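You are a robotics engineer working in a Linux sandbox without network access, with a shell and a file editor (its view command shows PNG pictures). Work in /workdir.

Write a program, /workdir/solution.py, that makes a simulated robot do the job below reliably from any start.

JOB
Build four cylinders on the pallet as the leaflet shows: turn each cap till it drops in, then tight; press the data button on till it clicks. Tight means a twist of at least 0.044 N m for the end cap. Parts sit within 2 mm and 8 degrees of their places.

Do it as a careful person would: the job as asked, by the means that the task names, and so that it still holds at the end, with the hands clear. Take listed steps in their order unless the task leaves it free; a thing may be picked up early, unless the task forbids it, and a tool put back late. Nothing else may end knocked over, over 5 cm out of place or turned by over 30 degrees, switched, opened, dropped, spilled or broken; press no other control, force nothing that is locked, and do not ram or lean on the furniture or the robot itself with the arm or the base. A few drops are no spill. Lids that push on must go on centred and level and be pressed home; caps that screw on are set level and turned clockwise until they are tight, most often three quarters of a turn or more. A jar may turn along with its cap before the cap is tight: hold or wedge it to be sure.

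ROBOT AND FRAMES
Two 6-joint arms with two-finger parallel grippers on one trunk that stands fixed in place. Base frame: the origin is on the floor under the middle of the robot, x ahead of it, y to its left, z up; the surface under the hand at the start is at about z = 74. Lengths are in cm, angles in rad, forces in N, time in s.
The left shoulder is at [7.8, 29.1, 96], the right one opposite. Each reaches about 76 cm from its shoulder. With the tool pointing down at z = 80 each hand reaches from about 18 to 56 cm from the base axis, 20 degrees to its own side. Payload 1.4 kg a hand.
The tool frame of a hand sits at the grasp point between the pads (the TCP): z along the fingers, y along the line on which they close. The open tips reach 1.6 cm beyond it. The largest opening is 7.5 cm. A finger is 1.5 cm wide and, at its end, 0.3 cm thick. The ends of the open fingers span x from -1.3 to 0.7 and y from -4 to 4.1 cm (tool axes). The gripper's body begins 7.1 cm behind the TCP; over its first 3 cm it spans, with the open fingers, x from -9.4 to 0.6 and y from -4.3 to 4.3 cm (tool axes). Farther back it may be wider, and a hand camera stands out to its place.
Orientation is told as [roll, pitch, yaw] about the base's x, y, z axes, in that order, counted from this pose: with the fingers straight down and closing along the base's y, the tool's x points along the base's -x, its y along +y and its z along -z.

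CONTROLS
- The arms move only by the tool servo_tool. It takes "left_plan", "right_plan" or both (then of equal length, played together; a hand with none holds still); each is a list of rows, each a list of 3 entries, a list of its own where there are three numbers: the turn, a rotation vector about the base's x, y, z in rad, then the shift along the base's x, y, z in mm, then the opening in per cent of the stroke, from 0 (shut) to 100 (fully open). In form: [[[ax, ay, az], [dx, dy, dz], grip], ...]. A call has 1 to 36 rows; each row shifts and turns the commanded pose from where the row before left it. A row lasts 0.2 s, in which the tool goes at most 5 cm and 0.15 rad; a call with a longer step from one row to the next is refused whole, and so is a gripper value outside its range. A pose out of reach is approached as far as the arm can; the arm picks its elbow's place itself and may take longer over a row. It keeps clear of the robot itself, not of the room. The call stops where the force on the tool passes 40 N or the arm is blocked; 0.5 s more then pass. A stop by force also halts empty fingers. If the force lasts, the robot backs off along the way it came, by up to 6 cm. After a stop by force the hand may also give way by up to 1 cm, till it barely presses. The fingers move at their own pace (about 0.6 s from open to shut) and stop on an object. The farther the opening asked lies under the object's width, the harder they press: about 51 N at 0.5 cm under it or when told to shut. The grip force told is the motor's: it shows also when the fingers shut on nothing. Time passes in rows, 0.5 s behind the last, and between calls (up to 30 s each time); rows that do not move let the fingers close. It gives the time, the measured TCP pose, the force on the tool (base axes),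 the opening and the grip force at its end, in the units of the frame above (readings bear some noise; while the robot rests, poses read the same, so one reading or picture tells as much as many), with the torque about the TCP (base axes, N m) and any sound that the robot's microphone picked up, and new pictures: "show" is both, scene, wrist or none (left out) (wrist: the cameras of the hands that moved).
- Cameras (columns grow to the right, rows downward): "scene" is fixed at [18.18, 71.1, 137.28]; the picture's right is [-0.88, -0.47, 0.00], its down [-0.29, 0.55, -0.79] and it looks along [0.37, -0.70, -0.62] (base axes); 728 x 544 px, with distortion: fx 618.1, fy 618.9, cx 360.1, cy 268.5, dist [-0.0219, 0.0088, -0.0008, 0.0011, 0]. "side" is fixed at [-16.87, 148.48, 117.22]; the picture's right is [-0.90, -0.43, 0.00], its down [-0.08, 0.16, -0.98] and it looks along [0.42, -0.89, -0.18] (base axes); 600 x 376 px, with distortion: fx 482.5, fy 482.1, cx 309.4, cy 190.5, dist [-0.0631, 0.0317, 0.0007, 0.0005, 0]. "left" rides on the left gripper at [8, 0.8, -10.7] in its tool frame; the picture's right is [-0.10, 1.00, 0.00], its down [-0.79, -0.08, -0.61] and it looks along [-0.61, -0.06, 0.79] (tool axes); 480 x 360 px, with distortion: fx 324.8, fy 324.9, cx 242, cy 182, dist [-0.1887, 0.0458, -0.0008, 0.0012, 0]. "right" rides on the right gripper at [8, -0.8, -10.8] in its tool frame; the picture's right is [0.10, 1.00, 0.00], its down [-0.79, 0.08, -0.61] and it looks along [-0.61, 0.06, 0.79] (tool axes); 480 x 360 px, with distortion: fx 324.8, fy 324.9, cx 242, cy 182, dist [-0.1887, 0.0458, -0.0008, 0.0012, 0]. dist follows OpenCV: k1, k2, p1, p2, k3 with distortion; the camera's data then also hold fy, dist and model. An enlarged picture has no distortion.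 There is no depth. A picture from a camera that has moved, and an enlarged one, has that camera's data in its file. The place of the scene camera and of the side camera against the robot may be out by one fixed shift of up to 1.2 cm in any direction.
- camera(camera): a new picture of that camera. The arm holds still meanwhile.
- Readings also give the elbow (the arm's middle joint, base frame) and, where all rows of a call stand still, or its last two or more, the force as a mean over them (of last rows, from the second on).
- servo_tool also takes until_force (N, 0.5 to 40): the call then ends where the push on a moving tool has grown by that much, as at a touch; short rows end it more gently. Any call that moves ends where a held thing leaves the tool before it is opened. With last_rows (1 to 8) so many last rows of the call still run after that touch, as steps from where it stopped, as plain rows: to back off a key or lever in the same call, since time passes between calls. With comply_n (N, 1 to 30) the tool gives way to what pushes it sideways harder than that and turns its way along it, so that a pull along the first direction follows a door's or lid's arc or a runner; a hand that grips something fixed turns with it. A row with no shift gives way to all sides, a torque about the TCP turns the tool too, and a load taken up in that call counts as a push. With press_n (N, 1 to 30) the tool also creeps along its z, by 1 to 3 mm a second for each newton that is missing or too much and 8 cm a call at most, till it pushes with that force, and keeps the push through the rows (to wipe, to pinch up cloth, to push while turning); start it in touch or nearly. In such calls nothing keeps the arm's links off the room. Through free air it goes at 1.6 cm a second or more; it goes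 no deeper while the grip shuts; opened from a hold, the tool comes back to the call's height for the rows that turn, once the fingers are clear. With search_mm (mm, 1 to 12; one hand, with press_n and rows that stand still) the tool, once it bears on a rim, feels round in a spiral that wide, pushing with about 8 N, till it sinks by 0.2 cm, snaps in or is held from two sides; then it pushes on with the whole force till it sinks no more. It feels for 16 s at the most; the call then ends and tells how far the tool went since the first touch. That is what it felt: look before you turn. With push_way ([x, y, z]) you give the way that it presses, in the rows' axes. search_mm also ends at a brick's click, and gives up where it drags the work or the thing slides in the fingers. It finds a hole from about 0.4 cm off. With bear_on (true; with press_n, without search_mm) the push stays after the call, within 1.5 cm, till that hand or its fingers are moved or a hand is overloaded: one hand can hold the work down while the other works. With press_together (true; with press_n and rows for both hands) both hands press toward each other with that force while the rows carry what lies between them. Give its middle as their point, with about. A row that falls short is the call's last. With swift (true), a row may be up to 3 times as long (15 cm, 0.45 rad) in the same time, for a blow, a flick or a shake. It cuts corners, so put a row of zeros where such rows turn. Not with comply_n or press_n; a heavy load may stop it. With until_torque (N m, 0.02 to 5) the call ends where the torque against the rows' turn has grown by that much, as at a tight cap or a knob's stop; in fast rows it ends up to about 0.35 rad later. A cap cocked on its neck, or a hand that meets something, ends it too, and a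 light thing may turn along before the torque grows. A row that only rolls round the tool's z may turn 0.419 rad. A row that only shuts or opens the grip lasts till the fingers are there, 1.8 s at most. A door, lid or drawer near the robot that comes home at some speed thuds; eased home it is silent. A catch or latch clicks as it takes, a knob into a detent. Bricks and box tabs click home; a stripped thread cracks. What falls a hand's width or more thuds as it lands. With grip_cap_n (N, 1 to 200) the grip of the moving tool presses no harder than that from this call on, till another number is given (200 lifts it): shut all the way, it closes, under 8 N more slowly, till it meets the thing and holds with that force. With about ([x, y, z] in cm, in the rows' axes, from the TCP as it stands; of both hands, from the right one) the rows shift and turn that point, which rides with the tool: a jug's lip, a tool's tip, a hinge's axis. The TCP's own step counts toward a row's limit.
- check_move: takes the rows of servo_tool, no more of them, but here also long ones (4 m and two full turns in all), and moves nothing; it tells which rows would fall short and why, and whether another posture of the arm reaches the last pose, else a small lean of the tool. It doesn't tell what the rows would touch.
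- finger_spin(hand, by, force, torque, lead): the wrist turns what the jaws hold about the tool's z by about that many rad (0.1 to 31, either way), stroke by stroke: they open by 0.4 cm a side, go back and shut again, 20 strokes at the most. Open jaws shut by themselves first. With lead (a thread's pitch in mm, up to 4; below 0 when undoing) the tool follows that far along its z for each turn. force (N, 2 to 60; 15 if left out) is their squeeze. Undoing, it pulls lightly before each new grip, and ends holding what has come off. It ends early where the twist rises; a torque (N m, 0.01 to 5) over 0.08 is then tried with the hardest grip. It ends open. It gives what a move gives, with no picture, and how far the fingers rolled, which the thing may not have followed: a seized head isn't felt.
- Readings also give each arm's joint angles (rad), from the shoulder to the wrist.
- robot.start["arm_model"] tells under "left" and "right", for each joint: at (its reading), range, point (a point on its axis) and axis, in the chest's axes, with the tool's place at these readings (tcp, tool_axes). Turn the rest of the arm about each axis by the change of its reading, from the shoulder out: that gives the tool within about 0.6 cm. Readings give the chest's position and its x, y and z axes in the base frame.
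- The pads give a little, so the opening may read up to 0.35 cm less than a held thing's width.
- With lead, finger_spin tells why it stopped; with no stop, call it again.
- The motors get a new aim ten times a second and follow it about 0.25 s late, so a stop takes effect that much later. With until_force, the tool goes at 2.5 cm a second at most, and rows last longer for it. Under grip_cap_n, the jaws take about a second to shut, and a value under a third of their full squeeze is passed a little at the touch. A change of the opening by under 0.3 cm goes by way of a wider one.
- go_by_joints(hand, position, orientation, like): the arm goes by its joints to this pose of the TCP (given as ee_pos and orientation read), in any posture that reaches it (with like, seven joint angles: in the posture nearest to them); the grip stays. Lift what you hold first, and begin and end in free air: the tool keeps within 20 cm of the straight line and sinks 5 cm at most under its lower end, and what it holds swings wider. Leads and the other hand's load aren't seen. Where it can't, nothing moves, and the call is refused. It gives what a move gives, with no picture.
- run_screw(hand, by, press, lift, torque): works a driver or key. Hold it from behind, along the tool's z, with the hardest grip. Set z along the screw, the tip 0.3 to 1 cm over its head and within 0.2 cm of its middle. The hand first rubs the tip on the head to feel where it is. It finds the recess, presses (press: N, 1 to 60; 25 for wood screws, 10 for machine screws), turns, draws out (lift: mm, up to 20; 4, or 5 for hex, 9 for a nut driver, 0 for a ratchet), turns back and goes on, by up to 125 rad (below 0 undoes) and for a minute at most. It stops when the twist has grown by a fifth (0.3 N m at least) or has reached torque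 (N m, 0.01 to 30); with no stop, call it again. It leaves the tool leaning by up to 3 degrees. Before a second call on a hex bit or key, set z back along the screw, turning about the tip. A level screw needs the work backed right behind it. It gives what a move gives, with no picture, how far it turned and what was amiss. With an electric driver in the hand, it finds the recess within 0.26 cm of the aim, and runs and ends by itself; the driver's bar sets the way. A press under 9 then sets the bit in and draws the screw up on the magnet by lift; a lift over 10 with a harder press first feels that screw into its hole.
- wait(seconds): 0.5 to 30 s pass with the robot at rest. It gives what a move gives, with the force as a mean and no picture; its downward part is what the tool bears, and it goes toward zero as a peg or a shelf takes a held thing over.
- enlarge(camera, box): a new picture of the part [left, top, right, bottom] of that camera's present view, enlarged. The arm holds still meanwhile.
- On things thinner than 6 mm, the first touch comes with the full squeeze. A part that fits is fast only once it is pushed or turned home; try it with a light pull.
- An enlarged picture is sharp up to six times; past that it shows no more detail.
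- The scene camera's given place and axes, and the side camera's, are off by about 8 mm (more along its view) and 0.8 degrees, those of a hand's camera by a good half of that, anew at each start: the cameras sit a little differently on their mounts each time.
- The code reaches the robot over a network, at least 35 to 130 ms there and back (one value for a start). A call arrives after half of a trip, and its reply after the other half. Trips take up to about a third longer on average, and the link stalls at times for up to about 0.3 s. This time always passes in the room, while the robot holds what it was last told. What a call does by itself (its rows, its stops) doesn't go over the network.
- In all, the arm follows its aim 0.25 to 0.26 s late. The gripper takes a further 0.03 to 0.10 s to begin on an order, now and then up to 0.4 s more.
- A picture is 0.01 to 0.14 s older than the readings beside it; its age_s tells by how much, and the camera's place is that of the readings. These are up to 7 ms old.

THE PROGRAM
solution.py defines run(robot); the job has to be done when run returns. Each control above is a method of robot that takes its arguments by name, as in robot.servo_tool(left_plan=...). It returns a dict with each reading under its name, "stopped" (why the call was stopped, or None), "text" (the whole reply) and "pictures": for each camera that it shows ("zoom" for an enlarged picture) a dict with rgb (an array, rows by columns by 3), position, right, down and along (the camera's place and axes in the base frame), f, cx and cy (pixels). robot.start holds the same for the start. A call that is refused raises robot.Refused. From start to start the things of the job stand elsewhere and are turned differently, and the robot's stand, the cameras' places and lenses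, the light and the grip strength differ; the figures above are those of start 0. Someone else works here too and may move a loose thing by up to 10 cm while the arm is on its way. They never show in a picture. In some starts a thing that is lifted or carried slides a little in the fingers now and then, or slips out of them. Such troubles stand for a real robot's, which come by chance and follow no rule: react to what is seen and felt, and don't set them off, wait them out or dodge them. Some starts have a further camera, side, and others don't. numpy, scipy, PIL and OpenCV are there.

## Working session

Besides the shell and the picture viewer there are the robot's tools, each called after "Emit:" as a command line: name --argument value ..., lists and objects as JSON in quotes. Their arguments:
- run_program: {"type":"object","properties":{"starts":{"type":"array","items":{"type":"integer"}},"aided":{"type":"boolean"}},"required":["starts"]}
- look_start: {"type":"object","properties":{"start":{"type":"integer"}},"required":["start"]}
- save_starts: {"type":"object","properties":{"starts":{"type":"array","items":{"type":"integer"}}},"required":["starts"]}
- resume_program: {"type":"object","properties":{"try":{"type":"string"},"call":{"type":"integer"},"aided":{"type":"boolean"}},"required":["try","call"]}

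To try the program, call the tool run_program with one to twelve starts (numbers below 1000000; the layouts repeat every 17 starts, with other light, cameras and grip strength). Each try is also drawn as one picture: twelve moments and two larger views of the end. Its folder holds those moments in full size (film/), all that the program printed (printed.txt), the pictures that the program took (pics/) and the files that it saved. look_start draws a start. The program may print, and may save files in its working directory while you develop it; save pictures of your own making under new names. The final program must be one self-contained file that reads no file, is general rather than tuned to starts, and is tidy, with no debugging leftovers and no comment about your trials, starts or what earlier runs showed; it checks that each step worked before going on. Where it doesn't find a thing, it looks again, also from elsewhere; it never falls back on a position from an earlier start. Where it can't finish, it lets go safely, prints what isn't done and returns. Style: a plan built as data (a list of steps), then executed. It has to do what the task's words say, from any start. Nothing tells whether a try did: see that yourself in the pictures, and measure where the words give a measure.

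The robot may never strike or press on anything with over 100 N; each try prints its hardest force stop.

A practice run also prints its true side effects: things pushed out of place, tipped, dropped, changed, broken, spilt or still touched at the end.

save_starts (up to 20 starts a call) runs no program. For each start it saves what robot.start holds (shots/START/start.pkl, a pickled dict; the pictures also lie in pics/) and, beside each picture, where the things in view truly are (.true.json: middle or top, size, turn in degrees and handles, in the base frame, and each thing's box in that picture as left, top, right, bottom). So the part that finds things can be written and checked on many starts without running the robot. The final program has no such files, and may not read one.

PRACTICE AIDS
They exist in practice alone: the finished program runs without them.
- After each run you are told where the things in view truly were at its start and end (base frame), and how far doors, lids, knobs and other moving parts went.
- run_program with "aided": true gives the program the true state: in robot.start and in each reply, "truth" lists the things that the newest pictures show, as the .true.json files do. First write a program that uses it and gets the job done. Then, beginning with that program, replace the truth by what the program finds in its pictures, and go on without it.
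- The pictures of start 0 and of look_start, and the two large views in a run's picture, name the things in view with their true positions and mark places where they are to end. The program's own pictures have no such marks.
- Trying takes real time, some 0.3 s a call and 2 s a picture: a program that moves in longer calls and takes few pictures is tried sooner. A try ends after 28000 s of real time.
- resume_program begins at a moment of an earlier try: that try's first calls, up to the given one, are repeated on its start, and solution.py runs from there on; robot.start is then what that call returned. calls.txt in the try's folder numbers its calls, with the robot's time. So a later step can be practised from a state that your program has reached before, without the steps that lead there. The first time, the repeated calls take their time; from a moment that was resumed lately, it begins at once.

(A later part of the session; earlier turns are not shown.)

```bash
cd /workdir && cat src/c_hand.py src/d_route.py
```

```text
# --------------------------------------------------------------------------------------- hands

@functools.lru_cache(maxsize=64)
def hand_points(opening, sign):
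    """Balls [x, y, z, radius] in the tool frame that stand for the fingers, body and camera."""
    def line(a, b, count):
        return np.linspace(a, b, count)
    balls = [[[8.7, 0.9 * sign, -11.6, 2.0], [4.0, 0.0, -14.0, 2.0], [-4.4, 0.0, -14.0, 3.8]]]
    for s in (1, -1):
        y = s * (opening / 2 + 0.15)
        balls += [line([0.45, y, 1.45, 0.15], [0.3, y + s * 0.3, -1.1, 0.35], 5),
                  line([0.3, y + s * 0.3, -1.1, 0.35], [-0.2, y + s * 1.9, -6.4, 0.9], 6),
                  line([-0.55, y, 1.45, 0.15], [-4.7, y + s * 0.2, -3.0, 0.4], 8),
                  line([-4.7, y + s * 0.2, -3.0, 0.4], [-8.9, y + s * 0.4, -5.4, 0.6], 5),
                  line([0.0, s * 3.7, -7.7, 0.7], [-8.8, s * 3.7, -7.7, 0.7], 6)]
    return np.vstack(balls + [line([-8.8, -3.0, -7.7, 0.7], [-8.8, 3.0, -7.7, 0.7], 4)])


def linkage(model, angles):
    """The tool's pose at these joint angles, by the robot's arm model, and its Jacobian."""
    chain, axes, points = Pose(), [], []
    for joint, angle in zip(JOINTS, angles):
        axis, point = unit(np.array(model["axis"][joint])), np.array(model["point"][joint])
        axes.append(chain.R @ axis)
        points.append(chain @ point)
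        chain = chain @ Pose().turned(rot(axis * (angle - model["at"][joint])), point)
    tool = chain @ Pose(model["tcp"], rot(rotvec(np.transpose(model["tool_axes"]))))
    return tool, np.vstack([np.cross(axes, tool.p - points).T, np.transpose(axes)])


def grasp_pose(kind, place, yaw, lean):
    """The tool's pose with a part that stands at the place between the fingertips."""
    axes = tool_axes(yaw, lean)
    pinch = [0.3 * np.clip(lean / 0.35, -1, 1), 0.0, TIP_Z]
    return Pose(place + UP * (kind.height - kind.bite) - axes @ pinch, axes)


def backed_off(pose, distance):
    return pose.shifted(distance * unit(UP - pose.axis))


def rows_between(a, b, pace):
    """Rows of (turn, shift) that lead from one pose to the other at `pace` cm a row."""
    turn, shift = rotvec(b.R @ a.R.T), b.p - a.p
    if not (norm(shift) < 60.0 and TABLE - 12.0 < b.p[2] < TABLE + 40.0):
        raise Trouble("an arm was about to leave its work space")
    count = int(max(norm(shift) / pace, norm(turn) / min(0.08 * pace, 0.14))) + 1
    return [(turn / count, shift / count)] * count


class Hand(Eye):
    """An arm with its gripper and camera. Its pose is the reading, put right by what it sees."""

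    def __init__(self, robot, side):
        super().__init__(robot, side)
        self.sign = 1.0 if side == "left" else -1.0
        self.base = np.array(robot.start["chest position"]) + [6.0, 30.0 * self.sign, 0.0]
        self.model = robot.start["arm_model"][side]
        self.skew, self.sag, self.mount = np.eye(3), 0.0, Pose()
        self.load = 0.0                        # the force with which it is told to press down
        self.clicked = False                   # whether a click was heard as it moved
        self.note(robot.start)
        self.mount = self.told_mount = self.pose.inv() @ told_pose(robot.start["pictures"][side])
        self.locate(self.reading)
        self.opening = self.width
        self.kind, self.grip = None, None      # what it holds, and its pose in the tool frame

    def note(self, reply):
        self.reply = reply
        self.width = reply[f"{self.name}_grip_width"]
        self.clicked |= any(sound in str(reply.get("heard")) for sound in ("click", "snap"))
        axes = Rotation.from_euler("xyz", reply[f"{self.name}_orientation"]).as_matrix() @ DOWNWARD
        self.locate(Pose(reply[f"{self.name}_ee_pos"], axes))

    def locate(self, reading):
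        self.reading = reading
        self.pose = Pose(reading.p + UP * self.sag, reading.R @ self.skew)
        self.camera = self.pose @ self.mount

    def viewpoint(self, picture):
        self.locate(told_pose(picture) @ self.told_mount.inv())    # the arm may have settled since
        return self.camera

    @property
    def part(self):
        return self.pose @ self.grip

    def fingers(self):
        return [solid(self.pose @ body, 0.04) for side in (1, -1) for body in finger_corners(side, self.width)]

    def solids(self):
        beam = solid(list(itertools.product(*zip(*BEAM))), 0.3)
        return self.fingers() + [beam] + ([self.kind.hull(self.part, 0.04)] if self.kind else [])

    def level(self, seen, z):
        turn = turn_onto(seen.axis, UP)
        upright = seen.turned(turn, self.pose.p)
        self.skew = rot(rotvec(self.skew @ self.pose.R.T @ turn @ self.pose.R))
        self.sag += z - upright.p[2]
        self.locate(self.reading)
        return upright.shifted(UP * (z - upright.p[2]))

    def reaches(self, pose, spare=0.0):
        """Whether the joints can take the tool there, with `spare` cm of the arm's length left."""
        wrist = pose @ [-4.4, 0.0, -16.65] - self.base
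        out = unit(wrist * [1, 1, 0])
        lean = np.arctan2(pose.axis @ out, -pose.axis[2])
        far = wrist @ out - 2.0 - 7.38 * np.sin(lean)
        high = wrist[2] + 7.38 * np.cos(lean)
        span = np.hypot(far, high)
        if not 14.0 < span < 51.4 - spare:
            return False
        forearm = np.arctan2(high, far) - np.arccos((span ** 2 + 25.23 ** 2 - 26.4 ** 2) / (2 * span * 25.23))
        roll = wrap(yaw_and_lean(pose.R)[0] - bearing(out))
        return bool(forearm - lean < 0.22 - 0.03 * spare and abs(roll) < 1.85)

    def polar(self, pose):
        """A pose as distance from the arm's axis, bearing, height, yaw beyond the bearing, lean."""
        out = pose.p - self.base
        yaw, lean = yaw_and_lean(pose.R)
        return np.array([norm(out[:2]), bearing(out), pose.p[2], wrap(yaw - bearing(out)), lean])

    def from_polar(self, far, angle, z, yaw, lean):
        return Pose(self.base * [1, 1, 0] + far * heading(angle) + z * UP, tool_axes(angle + yaw, lean))

    def mirrored(self, far, angle, z, yaw, lean):
        """This hand's counterpart of a pose of the left hand."""
        return self.from_polar(far, self.sign * angle, z, self.sign * yaw, lean)

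    def send(self, rows, **options):
        """Plays rows of (turn, shift in cm); returns why they were stopped, or None."""
        grip = float(np.clip(100 * self.opening / STROKE, 0, 100))
        for first in range(0, len(rows), 36):
            plan = [[[float(a) for a in turn], [10 * float(d) for d in shift], grip]
                    for turn, shift in rows[first:first + 36]]
            self.note(self.robot.servo_tool(**{f"{self.name}_plan": plan}, **options))
            if self.reply["stopped"]:
                break
        return self.reply["stopped"]

    def move(self, *goals, pace=3.0):
        """Goes through the poses in straight lines, at `pace` cm a row."""
        way = (self.pose,) + goals
        stopped = self.send([row for a, b in zip(way, way[1:]) for row in rows_between(a, b, pace)])
        if stopped:
            raise Trouble(f"the {self.name} arm was stopped: {stopped}")

    def dip(self, goal, rise, fall):
        """Rises, moves as from here to the goal, and comes down, always from the same side.

        Coming the same way each time leaves the joints' friction the same, so small moves are true.
        """
        out = unit((self.pose.p - self.base) * [1, 1, 0])
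        top = goal.shifted(UP * rise)
        self.move(self.pose.shifted(UP * rise), top.shifted(0.3 * (np.cross(UP, out) - out)),
                  top.shifted(-0.4 * UP), top.shifted(-fall * UP), pace=0.7)

    def settle(self, goal):
        """Comes down to a pose that is near, and puts right what the soft joints leave over."""
        self.move(goal, pace=0.8)
        for slack in (0.2, 0.25, 0.3, 0.35, 0.4):
            off = self.pose.p - goal.p
            say("grasp err", off)
            if norm(off[:2]) > slack or off[2] < -0.7 * slack:
                self.dip(goal, 1.8, 1.6)
            elif off[2] > 0.5 * slack:
                self.move(self.pose.shifted(-UP * min(off[2], 0.6)), pace=0.4)
            else:
                return True
        return False

    def aim(self, goal, load):
        """Where to send the soft arm so that the fingertips, held at the goal, press with the load."""
        angles = np.array(self.reply[f"{self.name}_joint angles"])[JOINTS]
        tool, jacobian = linkage(self.model, angles)
        wanted = Pose(tool.p + goal.p - self.pose.p, goal.R @ self.pose.R.T @ tool.R)
        for _ in range(5):
            miss = np.r_[wanted.p - tool.p, rotvec(wanted.R @ tool.R.T)]
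            angles = angles + np.clip(np.linalg.lstsq(jacobian, miss, rcond=None)[0], -0.3, 0.3)
            tool, jacobian = linkage(self.model, angles)
        wrench = -load * np.r_[UP, np.cross(TIP_Z * goal.axis, UP)]
        sprung, _ = linkage(self.model, angles + jacobian.T @ wrench / STIFFNESS)
        return Pose(goal.p + sprung.p - tool.p, sprung.R @ tool.R.T @ goal.R)

    def press(self, *stages, pace=0.6, **options):
        """Goes through (pose, load) stages, pressing straight down; returns why it stopped, or None."""
        way = [self.aim(*stage) for stage in ((self.pose, self.load),) + stages]
        stopped = self.send([row for a, b in zip(way, way[1:]) for row in rows_between(a, b, pace)],
                            **options)
        self.load = 0.0 if stopped else stages[-1][1]
        return stopped

    def rise(self, height):
        """Takes any load off, and goes straight up."""
        self.press((self.pose, 0.0), (self.pose.shifted(UP * height), 0.0), pace=0.8)

    def rest(self, rows=1, **options):
        return self.send([(np.zeros(3), np.zeros(3))] * rows, **options)

    def open(self, width, **options):
        self.opening = width
        self.rest(2, **options)

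    def way_point(self, far, angle, z, yaw, lean):
        """A pose on the way: clear of the beam and the shoulder, leaning as much as its reach asks for."""
        far = max(far, (BEAM[1][0] + 3.0 - self.base[0]) / max(np.cos(angle), 0.3),
                  np.interp(z, [93.0, 99.0], [21.5 + 9.0 * lean, 0.0]))
        poses = [self.from_polar(far, angle, z, yaw, lean + more) for more in np.arange(0.0, 0.6, 0.05)]
        return next((pose for pose in poses if self.reaches(pose, 0.5)), poses[0])

    def travel(self, goal, opening=None):
        """Goes up, draws in, swings round, reaches out and comes down to the goal."""
        a, b = self.polar(self.pose), self.polar(goal)
        way = []
        if norm((goal.p - self.pose.p)[:2]) > 5.0 or abs(a[3] - b[3]) > 0.6:
            near = min(a[0], b[0], 44.0 if abs(a[1] - b[1]) > 0.12 else np.inf)
            stops = [a, np.r_[a[:2], max(a[2], CRUISE), a[3:]],
                     np.r_[min(a[0], near), a[1], max(a[2], CRUISE), a[3], min(a[4], max(b[4], 0.3))],
                     np.r_[min(b[0], near), b[1], max(b[2], CRUISE), b[3], min(b[4], max(a[4], 0.3))],
                     np.r_[b[:2], max(b[2], CRUISE), b[3:]]]
            for start, end in zip(stops, stops[1:]):
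                count = int(np.abs((end - start) * [1, start[0], 1, 25, 25]).max() / 7 + 0.99)
                way += [self.way_point(*stop) for stop in np.linspace(start, end, count + 1)[1:]]
        self.opening = self.opening if opening is None else opening
        self.move(*way, goal, pace=3.0)
        if norm(goal.p - self.pose.p) > 0.9 and self.reply[f"{self.name}_force"][2] < 8.0:
            self.move(goal)
        if norm(goal.p - self.pose.p) > 2.0:
            raise Trouble(f"the {self.name} arm did not get where it was sent")

    def find_fingers(self):
        """Learns where the camera sits from the fingers' outlines at two openings."""
        views = []
        for width in (7.0, 2.0):
            self.open(width)
            shot = self.look((self.pose @ [0.6, 0.0, 0.0], 0.375 * self.width + 1.7))
            shot.camera = self.mount
            views.append((shot, shot.rgb, lambda eye, w=self.width: finger_outline(w), lambda pose: []))
        match = Match(Pose())
        for reach in (0.7, 0.2):
            match = fit(views, match.pose, Pose(), [0.5, 0.5, 0.5, 0.005, 0.005, 0.005], reach)
        if match.good(0.6):
            self.mount = match.pose.inv() @ self.mount
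            self.locate(self.reading)
        return match.good(0.6)

    def find_part(self, kind, place):
        """The pose of a part of this kind that stands on the table near the place, or None."""
        for balls, reach in (([kind.ball(place, 2.5)], 3.5), ([], 13.0)):
            shot = self.look(*balls)
            near = sorted(candidates(shot, kind, around(place, reach)), key=lambda other: norm(other - place))
            for other in near[:4] + [place] * len(balls):
                match = self.examine(shot, kind, other, 0.6)
                if match:
                    return self.level(match.pose, TABLE)
        return None

    def grasp(self, kind, seen, yaw, lean):
        """Closes in on a part that was seen from the hover, grips it and lifts it."""
        gap = kind.bite + 0.9
        self.move(backed_off(grasp_pose(kind, seen.p, yaw, lean), gap), pace=1.2)
        shot = self.look(kind.ball(seen.p, 0.6))
        match = fit_part(shot, kind, seen, [0.3, 0.3, 0.3, 0.02, 0.02, 1.0], 0.5, self.solids())
        if not match.good():
            raise Trouble(f"the {kind.name} was lost from sight")
        seen = self.level(match.pose, seen.p[2])
        goal = grasp_pose(kind, seen.p, yaw, lean)
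        if not self.settle(goal):
            raise Trouble(f"the fingers did not get round the {kind.name}")
        self.opening = 0.0
        self.rest(6, grip_cap_n=kind.squeeze)
        self.kind, self.grip = kind, self.pose.inv() @ seen
        self.move(backed_off(self.pose, 2.5), pace=1.0)
        self.check_hold()

    def holds(self):
        return self.kind is not None and -0.5 < self.width - self.kind.width < 0.4

    def check_hold(self, shot=None, solids=()):
        """Makes sure that the part is still held, and sees how it lies in the fingers."""
        kind = self.kind
        if not self.holds():
            raise Trouble(f"the {kind.name} is not in the fingers")
        shot = shot or self.look(kind.ball(self.part.p, 0.6))
        match = Match(self.part)
        for radius in (0.3, 0.9):
            if not match.good(0.7):
                match = max(match, fit_part(shot, kind, self.part, [radius] * 3 + [0.06, 0.06, 1.0], radius,
                                            self.fingers() + list(solids)), key=lambda m: m.quality)
        if not match.good(0.45):
            raise Trouble(f"the {kind.name} is not seen in the fingers")
        self.grip = self.pose.inv() @ match.pose
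        say("grip", self.grip @ (UP * (kind.height - kind.bite)), self.grip.axis, self.width)

    def placing(self, point):
        """The tool's pose at which the held part stands upright on the point."""
        part = self.part
        return self.pose.turned(turn_onto(part.axis, UP), part.p).shifted(point - part.p)

    def release(self):
        self.opening, self.kind = self.width + 1.0, None
        self.rest(4)


# -------------------------------------------------------------------------------------- routes

LEANS = np.arange(-0.6, 0.81, 0.1)
SWINGS = np.arange(-1.75, 1.76, 0.25)      # the hand's yaw beyond the line from its shoulder
SWEEP = np.array([0.78, 0.26, -0.26, -0.78])   # the yaws at which a cap is tried on its barrel
GAPE = 1.6                                 # how much wider than a part the fingers open for it
HOVER = 5.0


@dataclass(eq=False)
class Loose:
    """A part that stands on the table."""
    kind: Kind
    place: np.ndarray


@dataclass
class Carry:
    """One hand takes a part at one yaw and puts it down at another; its lean stays the same."""
    cost: float
    hand: Hand
    lean: float
    take: float
    put: float
    to: np.ndarray


def box_distance(points, low, high):
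    beyond = np.maximum(np.subtract(low, points), np.subtract(points, high))
    return np.linalg.norm(beyond.clip(0.0), axis=-1) + beyond.max(-1).clip(None, 0.0)


class Room:
    """What a hand has to keep clear of: the robot, the pallet, the parts and the next work places."""

    def __init__(self, middle, pallet, filled, loose):
        self.middle, self.pallet, self.known = middle, pallet, {}
        posts = [[*part.place[:2], part.kind.radius, TABLE + part.kind.height] for part in loose]
        posts += [[*(pallet @ np.r_[centre, 0.0])[:2], parts[0].radius, PLATE + parts[-1].seat + parts[-1].height]
                  for centre, parts in zip(POCKETS + ((0.0, 0.0),), filled) if parts]
        self.posts = np.reshape(posts, (-1, 4))

    def clearance(self, hand, pose, opening, at):
        """The least gap about the hand, leaving out what stands at the point that it works on."""
        balls = hand_points(opening, hand.sign)
        points, radii = pose @ balls[:, :3], balls[:, 3]
        posts = self.posts[np.linalg.norm(self.posts[:, :2] - at[:2], axis=1) > 1.5, None]
        aside = np.linalg.norm(points[:, :2] - posts[..., :2], axis=-1) - posts[..., 2]
        gaps = [box_distance(points, *BEAM) - 1.0,
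                np.linalg.norm((points - hand.base)[:, :2], axis=1) - 8.0,
                np.where(balls[:, 2] < -5.0, points[:, 2] - TABLE - 1.0, np.inf),
                *box_distance(np.stack([aside, points[:, 2] - posts[..., 3]], -1), -np.inf, 0.0)]
        if at[2] < TABLE + 1.0:
            half = np.r_[np.add(PLATE_HALF, 0.1), 0.0]
            gaps.append(box_distance(self.pallet.inv() @ points, -half - 5.0 * UP, half))
        return float((np.min(gaps, axis=0) - radii).min())

    def trespass(self, hand, pose, opening):
        """How much of the hand is low beyond the tapes, where other people's things stand."""
        balls = hand_points(opening, hand.sign)
        points = pose @ balls[:, :3]
        depth = np.minimum(np.abs(points[:, 1] - self.middle) - STATION - 0.5, TABLE + 7.5 - points[:, 2])
        return float((depth + balls[:, 3]).clip(0.0, 2.0).mean())

    def strain(self, hand, kind, place, swing, lean):
        """How awkward it is to hold the part at the place in this way; infinite where it can't be."""
        yaw = bearing(place - hand.base) + swing
        pose = grasp_pose(kind, place, yaw, lean)
        on_table = place[2] < TABLE + 1.0
        above = backed_off(pose, HOVER) if on_table else pose.shifted(UP * 3.0)
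        if not (hand.reaches(pose, 0.8) and hand.reaches(above, 0.3)):
            return np.inf
        gap = min(self.clearance(hand, pose, kind.width + GAPE, place),
                  self.clearance(hand, above, kind.width + GAPE, place) - 0.7)
        if on_table and place[0] > self.pallet.p[0] + 4.0:     # the leaflet may lean right behind it
            body = pose @ np.array([[-9.4, -4.3, -7.1], [-9.4, 4.3, -7.1]]) - place
            gap = min(gap, max(0.3, (3.5 + 0.3 * body[:, 2] - body[:, 0]).min()))
        sight_line = np.linspace(place, above @ hand.mount.p, 12)
        gap = min(gap, box_distance(sight_line, *BEAM).min() - 0.5 * kind.radius - 0.3)
        if gap < 0.1:
            return np.inf
        return (0.35 * swing ** 2 + 2.0 * max(0.0, 1.4 - gap) ** 2
                + 4.0 * self.trespass(hand, pose, kind.width + GAPE))

    def best_yaws(self, hand, kind, place):
        """For each lean, the least strain and the yaw that has it."""
        key = hand.name, kind.name, tuple(place)
            if kind is CAP and place[2] > TABLE + 1.0:
                best = [(max(self.strain(hand, kind, place, swing, lean) for swing in SWEEP), SWEEP[0])
                        for lean in LEANS]
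            else:
                best = [min((self.strain(hand, kind, place, swing, lean), swing) for swing in SWINGS)
                        for lean in LEANS]
            self.known[key] = [(strain, bearing(place - hand.base) + swing) for strain, swing in best]

    def carries(self, hands, kind, start, end):
        """The ways to take a part from one place to another, the best first."""
        ways = []
        for hand in hands:
            takes, puts = self.best_yaws(hand, kind, start), self.best_yaws(hand, kind, end)
            for lean, (first, take), (second, put) in zip(LEANS, takes, puts):
                steep = 12.0 if end[2] > TABLE + 1.0 else 4.0
                cost = first + second + abs(lean - 0.2) + steep * max(0.0, lean - 0.35) ** 2
                ways.append(Carry(cost + 0.01 * norm(end - hand.base), hand, lean, take, put, end))
        return sorted((way for way in ways if way.cost < np.inf), key=lambda way: way.cost)

    def free_spots(self, places, near, most=3):
        """Open spots between the given places on the table, not far from a point."""
        spots = []
        for a, b in itertools.combinations_with_replacement(places, 2):
            spot = (a + b) / 2
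            room = min([norm(spot[:2] - post[:2]) - post[2] for post in self.posts]
                       + [box_distance((self.pallet.inv() @ spot)[:2], -np.array(PLATE_HALF), PLATE_HALF)])
            if room > 4.0 and 24.0 < spot[0] < self.pallet.p[0] + 4.0 and abs(spot[1] - self.middle) < 23.0:
                spots.append((norm(spot - near) - 3.0 * min(room, 7.0), len(spots), spot))
        chosen = []
        for *_, spot in sorted(spots):
            if len(chosen) < most and all(norm(spot - other) > 7.0 for other in chosen):
                chosen.append(spot)
        return chosen
```

```bash
cd /workdir && cat src/e_job.py; cat y1.py build.py
```

```text
# ----------------------------------------------------------------------------------------- job

# Poses of the left hand as Hand.polar gives them; those of the right hand are their mirror images.
PARK = (19.0, 0.55, 100.0, -0.25, 0.19)
LOOKOUTS = ((24.0, -0.45, 100.0, 0.0, 0.3), (24.0, -0.7, 101.0, 0.0, -0.05),
            (20.0, 0.0, 101.0, 0.0, 0.0), (38.0, -0.3, 99.0, 0.0, 0.3), (38.0, -0.8, 97.0, 0.0, 0.15))
TIGHT = 0.044                              # N m
PROUD = 0.3                                # a part that stands higher over its seat is not home
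ATTEMPTS = 2


class Job:
    """What is known of the table, and the moves that the steps of the plan are made of."""

    def __init__(self, robot):
        self.hands = [Hand(robot, side) for side in ("left", "right")]
        self.scene = Eye(robot, "scene")
        self.pallet, self.middle = None, None          # the pallet's pose; the y of the work place
        self.filled = [[] for _ in range(PIN + 1)]     # the kinds that sit at each place
        self.loose = []
        self.stands = []                               # wherever a part has stood on the table
        self.mirages = []                              # sightings that a closer look did not bear out
        self.busy = None                               # the hand that is not parked

    # ---- finding things

    def missing(self):
        """The kinds of which more are needed than are known."""
        known = [part.kind for part in self.loose] + sum(self.filled, [hand.kind for hand in self.hands])
        return [kind for kind in KINDS if known.count(kind) < kind.count]

    def viewpoints(self):
        """Yields cameras, each after it has got a new view of the table."""
        self.take_over(None)
        yield self.scene
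        for lookout in LOOKOUTS:
            for hand in self.hands:
                self.take_over(hand)
                hand.travel(hand.mirrored(*lookout), None if hand.kind else STROKE)
                yield hand

    def survey(self, enough):
        """Looks for the pallet and the missing parts from one viewpoint after another."""
        found = False
        for eye in self.viewpoints():
            found |= self.find_pallet(eye, WORK_AREA if self.pallet is None else around(self.pallet.p, 16.0))
            if found:
                self.scan(eye)
                if enough():
                    return
        if not found:
            raise Trouble("the pallet was not found")

    def find_pallet(self, eye, area):
        facing = heading(0.0) if self.pallet is None else self.pallet.R[:, 0]
        shot = eye.look()
        match = eye.find_pallet(shot, self.filled, area, facing)
        if match.good():
            self.pallet, shot.camera = eye.level(match.pose, PLATE), eye.camera
            if self.middle is None:
                self.middle = station_middle(shot, self.pallet)
        return match.good()

    def scan(self, eye):
        """Goes over the camera's view piece by piece and notes the missing parts that it shows."""
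        tried = []
        area = [(max(WORK_AREA[0][0], self.pallet.p[0] - 32.0), self.pallet.p[0] + 27.0),
                (self.pallet.p[1] - 48.0, self.pallet.p[1] + 48.0)]
        for middle in itertools.product((0.5, 0.2, 0.8), repeat=2):
            if not self.missing():
                break
            shot = eye.enlarge(eye.size * middle, 0.4 * eye.size[0])
            for kind in self.missing():
                for place in candidates(shot, kind, area):
                    if any(other is kind and norm(place - seen) < 1.5 for other, seen in tried):
                        continue
                    tried.append((kind, place))
                    match = None if self.is_known(kind, place) else eye.examine(shot, kind, place, 1.0)
                    if match and not self.is_known(kind, match.pose.p):
                        self.note(kind, eye.grounded(match.pose.p))

    def is_known(self, kind, place):
        """Whether a sighting is on the pallet, at a known part, or has twice proved false."""
        on_pallet = (np.abs((self.pallet.inv() @ place)[:2]) < PLATE_HALF).all()
        known = any(norm((part.place - place)[:2]) < (3.2 if part.kind is kind else 2.0) for part in self.loose)
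        return on_pallet or known or sum(other is kind and norm((seen - place)[:2]) < 3.2
                                         for other, seen in self.mirages) > 1

    def note(self, kind, place):
        self.loose.append(Loose(kind, place))
        self.stands.append(place)
        return self.loose[-1]

    def spot(self, place, height):
        """The point at this height over the plate in the middle of a pocket, or on the pin."""
        return self.pallet @ np.r_[(POCKETS + ((0.0, 0.0),))[place], height]

    def track_pallet(self, hand, *balls):
        """Fits the pallet anew in the view of a hand that is over it; returns a picture of the balls."""
        shots = [hand.look()] + ([hand.look(*balls)] if balls else [])
        spread = [0.5, 0.5, 0.3, 0.01, 0.01, 0.02]
        match = fit_pallet(shots[:1], self.filled, self.pallet, spread, 0.35, hand.solids())
        if not match.good(0.7):
            match = max(match, pallet_near(shots[0], self.filled, self.pallet, hand.solids()),
                        key=lambda m: m.quality)
        if not match.good(0.6):
            raise Trouble("the pallet is not where it was")
        if balls:
            match = fit_pallet(shots, self.filled, match.pose, spread, 0.15, hand.solids())
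        self.pallet = hand.level(match.pose, PLATE)
        shots[-1].camera = hand.camera
        return shots[-1]

    def surround(self, place, kind):
        """What hides the lower edges of a part that sinks into its place."""
        rim = kind.mouth - 0.12
        return [drum(Pose(self.spot(place, 0.0)), 3.0, -3.0, -0.12 if kind is BUTTON else rim)]

    def sight(self, hand, place):
        """Looks at a place and at the held part; returns the place's middle at the plate's height."""
        kind = hand.kind
        shot = self.track_pallet(hand, (self.spot(place, 0.8), 2.8), kind.ball(hand.part.p, 0.5))
        hand.check_hold(shot, self.surround(place, kind))
        middle = self.spot(place, 0.0)
        if self.filled[place]:
            base = Pose(self.spot(place, -POCKET_DEPTH))
            match = fit_part(shot, self.filled[place][0], base, [0.1, 0.1, 0.1, 0.005, 0.005, 1.0], 0.15,
                             hand.solids() + [drum(self.pallet, 20.0, -3.0, 0.0)])
            if match.good(0.6):
                middle = match.pose.p + UP * POCKET_DEPTH
        return middle

    # ---- carrying

    def take_over(self, hand):
        """Makes this hand the one that works; the other is parked."""
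        if self.busy not in (None, hand):
            self.busy.travel(self.busy.mirrored(*PARK))
        self.busy = hand

    def room(self):
        return Room(self.middle, self.pallet, self.filled, self.loose)

    def choose(self, kind, place):
        """The part for this place and its carries, leaving the other places parts that suit them."""
        if not any(part.kind is kind for part in self.loose):
            self.survey(lambda: any(part.kind is kind for part in self.loose))
        parts = [part for part in self.loose if part.kind is kind]
        if not parts:
            raise Trouble(f"no {kind.name} was found")
        room = self.room()
        places = [place] + [step.place for step in PLAN if step.kind is kind and step.place != place
                            and kind not in self.filled[step.place]]
        ends = [self.spot(other, kind.seat) for other in places[:len(parts)]]
        costs = [[min([way.cost for way in room.carries(self.hands, kind, part.place, end)] + [4.0])
                  for part in parts] for end in ends]
        part = parts[linear_sum_assignment(costs)[1][0]]
        routes = [[way] for way in room.carries(self.hands, kind, part.place, ends[0])[:1]]
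        if not routes or routes[0][0].cost > 2.0:
            for spot in room.free_spots(self.stands, (part.place + ends[0]) / 2):
                routes += [[first, second] for first in room.carries(self.hands, kind, part.place, spot)[:1]
                           for second in room.carries(self.hands, kind, spot, ends[0])[:1]]
        if not routes:
            raise Trouble(f"no way was found to carry the {kind.name}")
        return part, min(routes, key=lambda route: route[-1].cost + 0.3 * route[0].cost + 0.8 * len(route))

    def fetch(self, kind, place):
        """Brings a part of this kind to well above the place; returns the hand that holds it."""
        part, route = self.choose(kind, place)
        for way in route:
            self.pick(way, part)
            if way is not route[-1]:
                part = self.set_down(way.hand, way.to, way.put, way.lean)
        way.hand.travel(grasp_pose(kind, self.spot(place, max(kind.mouth + 2.0, 3.6)), way.put, way.lean))
        self.track_pallet(way.hand)
        return way.hand

    def pick(self, way, part):
        hand, kind = way.hand, part.kind
        self.take_over(hand)
        hand.travel(backed_off(grasp_pose(kind, part.place, way.take, way.lean), HOVER), kind.width + GAPE)
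        seen = hand.find_part(kind, part.place)
        self.loose.remove(part)
        if seen is None:
            self.mirages.append((kind, part.place))
            raise Trouble(f"the {kind.name} is not where it was seen")
        if norm(seen.p - part.place) > 3.5:
            if not self.is_known(kind, seen.p):
                self.note(kind, seen.p)
            raise Trouble(f"the {kind.name} stands elsewhere now")
        hand.grasp(kind, seen, way.take, way.lean)

    def set_down(self, hand, spot, yaw, lean):
        """Stands the held part on the table and notes it there."""
        kind = hand.kind
        hand.travel(backed_off(grasp_pose(kind, spot, yaw, lean), HOVER))
        hand.check_hold()
        for height in (1.2, -0.3):
            hand.move(hand.placing(spot + UP * height), pace=1.0)
        place = np.r_[hand.part.p[:2], TABLE]
        hand.release()
        hand.move(backed_off(hand.pose, HOVER), pace=1.5)
        seen = hand.find_part(kind, place)
        if seen is None:
            raise Trouble(f"the {kind.name} was lost in setting it down")
        return self.note(kind, seen.p)

    def put_aside(self, hand):
        """Stands the held part on an open spot that the hand can reach as it holds it."""
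        room, lean = self.room(), yaw_and_lean(hand.placing(hand.part.p).R)[1]
        ways = [(room.strain(hand, hand.kind, spot, swing, lean), swing, tuple(spot))
                for spot in room.free_spots(self.stands, hand.pose.p, 8) for swing in SWINGS]
        strain, swing, spot = min(ways, default=(np.inf, 0.0, None))
        if strain == np.inf:
            raise Trouble(f"no room was found to put the {hand.kind.name} down")
        self.set_down(hand, np.array(spot), bearing(spot - hand.base) + swing, lean)

    # ---- fitting

    def try_in(self, hand, place, tries, turn=0.0):
        """Sets the held part on its place again and again, each time put right by what is seen.

        Returns whether it has gone in; if not, it is left clear of the rim.
        """
        kind, above, below = hand.kind, 1.6, 0.55
        middle = self.sight(hand, place)
        goal = middle + UP * (kind.mouth + 0.6)
        hand.dip(hand.placing(goal).turned(rot(UP * turn), goal), 0.9, 0.9)
        middle = self.sight(hand, place)
        rise = middle[2] + kind.mouth + above - hand.part.p[2]
        say("hover", kind.name, hand.part.p - middle - UP * kind.mouth, np.degrees(hand.part.axis[:2]))
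        for _ in range(tries):
            hand.dip(hand.placing(np.r_[middle[:2], hand.part.p[2]]), rise, above + below)
            rise = above + below
            middle = self.sight(hand, place)
            off = hand.part.p - middle - UP * kind.mouth
            say("peck", kind.name, off, np.degrees(hand.part.axis[:2]), tr(middle))
            if off[2] < -0.25:
                return True
            ray = hand.part.p - hand.camera.p      # it rests on the rim, which tells how far off it is
            middle[:2] += 0.8 * ray[:2] / ray[2] * max(off[2], -0.05)
            if kind is CAP and norm(off[:2]) < 0.05:
                break
        hand.move(hand.pose.shifted(UP * (rise + 0.6)), pace=0.8)
        return False

    def let_go(self, hand, place):
        """Lowers the part that has gone in, opens the fingers and draws them away."""
        kind = hand.kind
        hand.move(hand.pose.shifted(UP * min(0.0, PLATE + kind.let_go - hand.part.p[2])), pace=0.4)
        hand.release()
        hand.move(hand.pose.shifted(UP * 3.0), pace=0.8)
        self.filled[place].append(kind)

    def attend(self, place):
        """Has a hand over a place that is filled; returns it, with the yaw and the lean that suit it."""
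        kind = self.filled[place][-1]
        home = self.spot(place, kind.seat)
        ways = self.room().carries(self.hands, kind, home, home)
        if not ways:
            raise Trouble(f"the {kind.name} is out of reach")
        way = min(ways, key=lambda way: way.cost - (way.hand is self.busy))
        self.take_over(way.hand)
        way.hand.travel(grasp_pose(kind, home + UP * (kind.bite + 3.0), way.put, way.lean), kind.span)
        self.track_pallet(way.hand)
        return way.hand, way.put, way.lean

    def inspect(self, hand, place):
        """The pose of the last part of a place, and how high it stands over its seat."""
        kind = self.filled[place][-1]
        shot = self.track_pallet(hand, (self.spot(place, 1.1), 2.9))
        home = Pose(self.spot(place, kind.seat))
        match = Match(home)
        for height in (0.0, kind.mouth - kind.seat):
            if not match.good(0.7):
                match = max(match, fit_part(shot, kind, home.shifted(UP * height), [0.1, 0.1, 0.4, 0.04, 0.04, 1.0],
                                            0.5, hand.solids() + self.surround(place, kind)), key=lambda m: m.quality)
        say("inspect", kind.name, match.pose.p - home.p, np.degrees(match.pose.axis[:2]), match.quality, match.samples, tr(home.p))
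        if not match.good(0.5):
            raise Trouble(f"the {kind.name} is not seen on its place")
        return match.pose, match.pose.p[2] - home.p[2] + kind.radius * match.pose.tilt

    def bear_on(self, hand, place, yaw, lean, load):
        """Presses both fingertips on the last part of a place; returns their pose and its top."""
        kind, axes = self.filled[place][-1], tool_axes(yaw, lean)
        tips = axes @ [np.interp(lean, [-0.05, 0.05], [TIP_FAR, TIP_NEAR]), 0.0, TIP_Z + 0.05]
        top = self.inspect(hand, place)[0] @ (UP * kind.height)
        hand.dip(Pose(top + UP * 0.8 - tips, axes), 1.2, 1.2)
        top = self.inspect(hand, place)[0] @ (UP * kind.height)
        touch = Pose(top - tips, axes)
        hand.press((touch.shifted(UP * 0.5), 0.0), (touch, 0.0), (touch, load))
        say("pressed", load, hand.pose.p - touch.p, hand.reply[hand.name + "_force"], extra(hand))
        return touch, top

    def push(self, place, load):
        """Presses on the last part of a place; returns how high it then stands over its seat."""
        hand, yaw, lean = self.attend(place)
        self.bear_on(hand, place, yaw, lean, load)
        hand.rise(2.5)
        return self.inspect(hand, place)[1]

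    def stroke(self, hand, place, lean, load, **options):
        """Presses both fingertips on the cap and turns them clockwise; returns why that stopped."""
        yaw = bearing(self.spot(place, 0.0) - hand.base) + 0.5
        touch, top = self.bear_on(hand, place, yaw, lean, load)
        arc = [touch.turned(rot(-UP * angle), top) for angle in np.linspace(0.2, 1.0, 5)]
        stopped = hand.press(*((pose, load) for pose in arc), pace=0.9, **options)
        say("turned", np.degrees(yaw - yaw_and_lean(hand.pose.R)[0]), hand.pose.p - arc[-1].p, hand.reply[hand.name + "_force"], hand.reply[hand.name + "_wrist_torque"], tr(top), stopped)
        hand.rise(2.5)
        return stopped

    # ---- the steps

    def prepare(self, step):
        for hand in self.hands:
            hand.travel(hand.mirrored(*PARK))
            if not (hand.find_fingers() or hand.find_fingers()):
                print(f"the {hand.name} hand's fingers were not made out; its camera is taken as given")
        self.survey(lambda: not self.missing())

    def set_in(self, step):
        kind, place = step.kind, step.place
        if kind in self.filled[place]:
            hand = self.attend(place)[0]
        else:
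            hand = self.fetch(kind, place)
            swings = np.r_[SWEEP, (SWEEP[:0:-1] + SWEEP[-2::-1]) / 2, SWEEP] if kind is CAP else SWEEP[[0, 0]]
            if not any(self.try_in(hand, place, 3 if kind is CAP else 7, turn)
                       for turn in np.diff(swings, prepend=SWEEP[0])):
                raise Trouble(f"the {kind.name} would not go in")
            self.let_go(hand, place)
        if self.inspect(hand, place)[1] > PROUD and self.push(place, 5.0) > PROUD:
            raise Trouble(f"the {kind.name} does not sit home")

    def press_home(self, step):
        for load in (10.0, 18.0, 26.0):
            if self.push(step.place, load) < 0.1 and any(hand.clicked for hand in self.hands):
                return
        raise Trouble("the data button did not click")

    def tighten(self, step):
        hand, _, lean = self.attend(step.place)
        for load in (7.0, 10.0):
            self.stroke(hand, step.place, lean, load)
        self.stroke(hand, step.place, lean, 14.0, until_torque=0.06)
        self.inspect(hand, step.place)

    # ---- going through the plan

    def recover(self):
        """After trouble: gets the working hand clear and empty, and looks the table over again."""
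        hand = self.busy
        if hand is not None:
            if not hand.holds():
                hand.kind, hand.opening = None, max(hand.opening, hand.width + 1.0)
            hand.rest(3)
            hand.rise(np.clip(CRUISE - hand.pose.p[2], 0.0, 5.0))
        self.survey(lambda: not self.missing())
        for hand in self.hands:
            if hand.kind:
                self.take_over(hand)
                self.put_aside(hand)

    def carry_out(self, step):
        """Does a step, recovering from trouble a few times; returns the last trouble, or None."""
        trouble = None
        for _ in range(ATTEMPTS):
            try:
                if trouble:
                    self.recover()
                return step.action(self, step)
            except Trouble as raised:
                trouble = raised
                print(f"{step}: {trouble}")
                say("TROUBLE", trouble)
        return trouble


@dataclass(frozen=True)
class Step:
    action: object
    kind: Kind = None
    place: int = None

    def __str__(self):
        if self.kind is None:
            return "find the pallet and the parts"
        return f"{self.kind.name} on the pin" if self.place == PIN else f"{self.kind.name} at pocket {self.place + 1}"


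BARRELS = (WIDE_BARREL, WIDE_BARREL, NARROW_BARREL, NARROW_BARREL)
PISTONS = (LARGE_PISTON, LARGE_PISTON, SMALL_PISTON, SMALL_PISTON)
FAR_FIRST = (0, 2, 3, 1)
PLAN = ([Step(Job.prepare), Step(Job.set_in, BUTTON, PIN), Step(Job.press_home, BUTTON, PIN)]
        + [Step(Job.set_in, BARRELS[pocket], pocket) for pocket in FAR_FIRST]
        + [Step(Job.set_in, PISTONS[pocket], pocket) for pocket in FAR_FIRST]
        + [Step(Job.set_in, SPRING, pocket) for pocket in FAR_FIRST]
        + [Step(action, CAP, pocket) for pocket in FAR_FIRST for action in (Job.set_in, Job.tighten)])
LAST=23
def run(robot):
    robot=Logged(robot); Dev.most=1800; Dev.longest=2400
    job,first=restore(Job,robot) if STATE else (Job(robot),0)
    try:
        for n in range(first,LAST):
            snap(job,n); say('STEP',n,PLAN[n])
            t=job.carry_out(PLAN[n])
            if t: say('GAVE UP',n,PLAN[n],t,loud=True); break
            if n==0: say('pallet',job.pallet.p,job.middle,[k.name for k in job.missing()],' '.join(f"{p.kind.name[:3]}{f2(p.place[:2],0)}" for p in job.loose))
        else: snap(job,LAST)
    finally: say('real',time.monotonic()-Dev.began,'cpu',time.process_time(),loud=True); pickle.dump(Dev.fits, open("fits.pkl", "wb"))
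"""build.py final | build.py exp.py [RUN CALL] [noov]"""
import sys,glob,pickle,base64
src=''.join(open(f).read() for f in sorted(glob.glob('/workdir/src/[a-z]_*.py')))
open('/workdir/solution.py','w').write('def run(robot): print("BUILD FAILED")\n'); a=sys.argv[1:]
ov='noov' not in a; a=[x for x in a if x!='noov']
if a[0]!='final':
    state,call='',0
    if len(a)>1:
        S=pickle.load(open(glob.glob(f'/workdir/runs/{a[1]}*/snaps.pkl')[0],'rb')); call=int(a[2]); state=base64.b64encode(pickle.dumps(S[call])).decode(); print('resume',S[call][0])
    src+=f'\nSTATE="{state}"\nCALL0={call}\nOVERLAYS={ov}\n'+open('/workdir/dev.py').read()+open(a[0]).read()
compile(src,'s','exec'); open('/workdir/solution.py','w').write(src)
```

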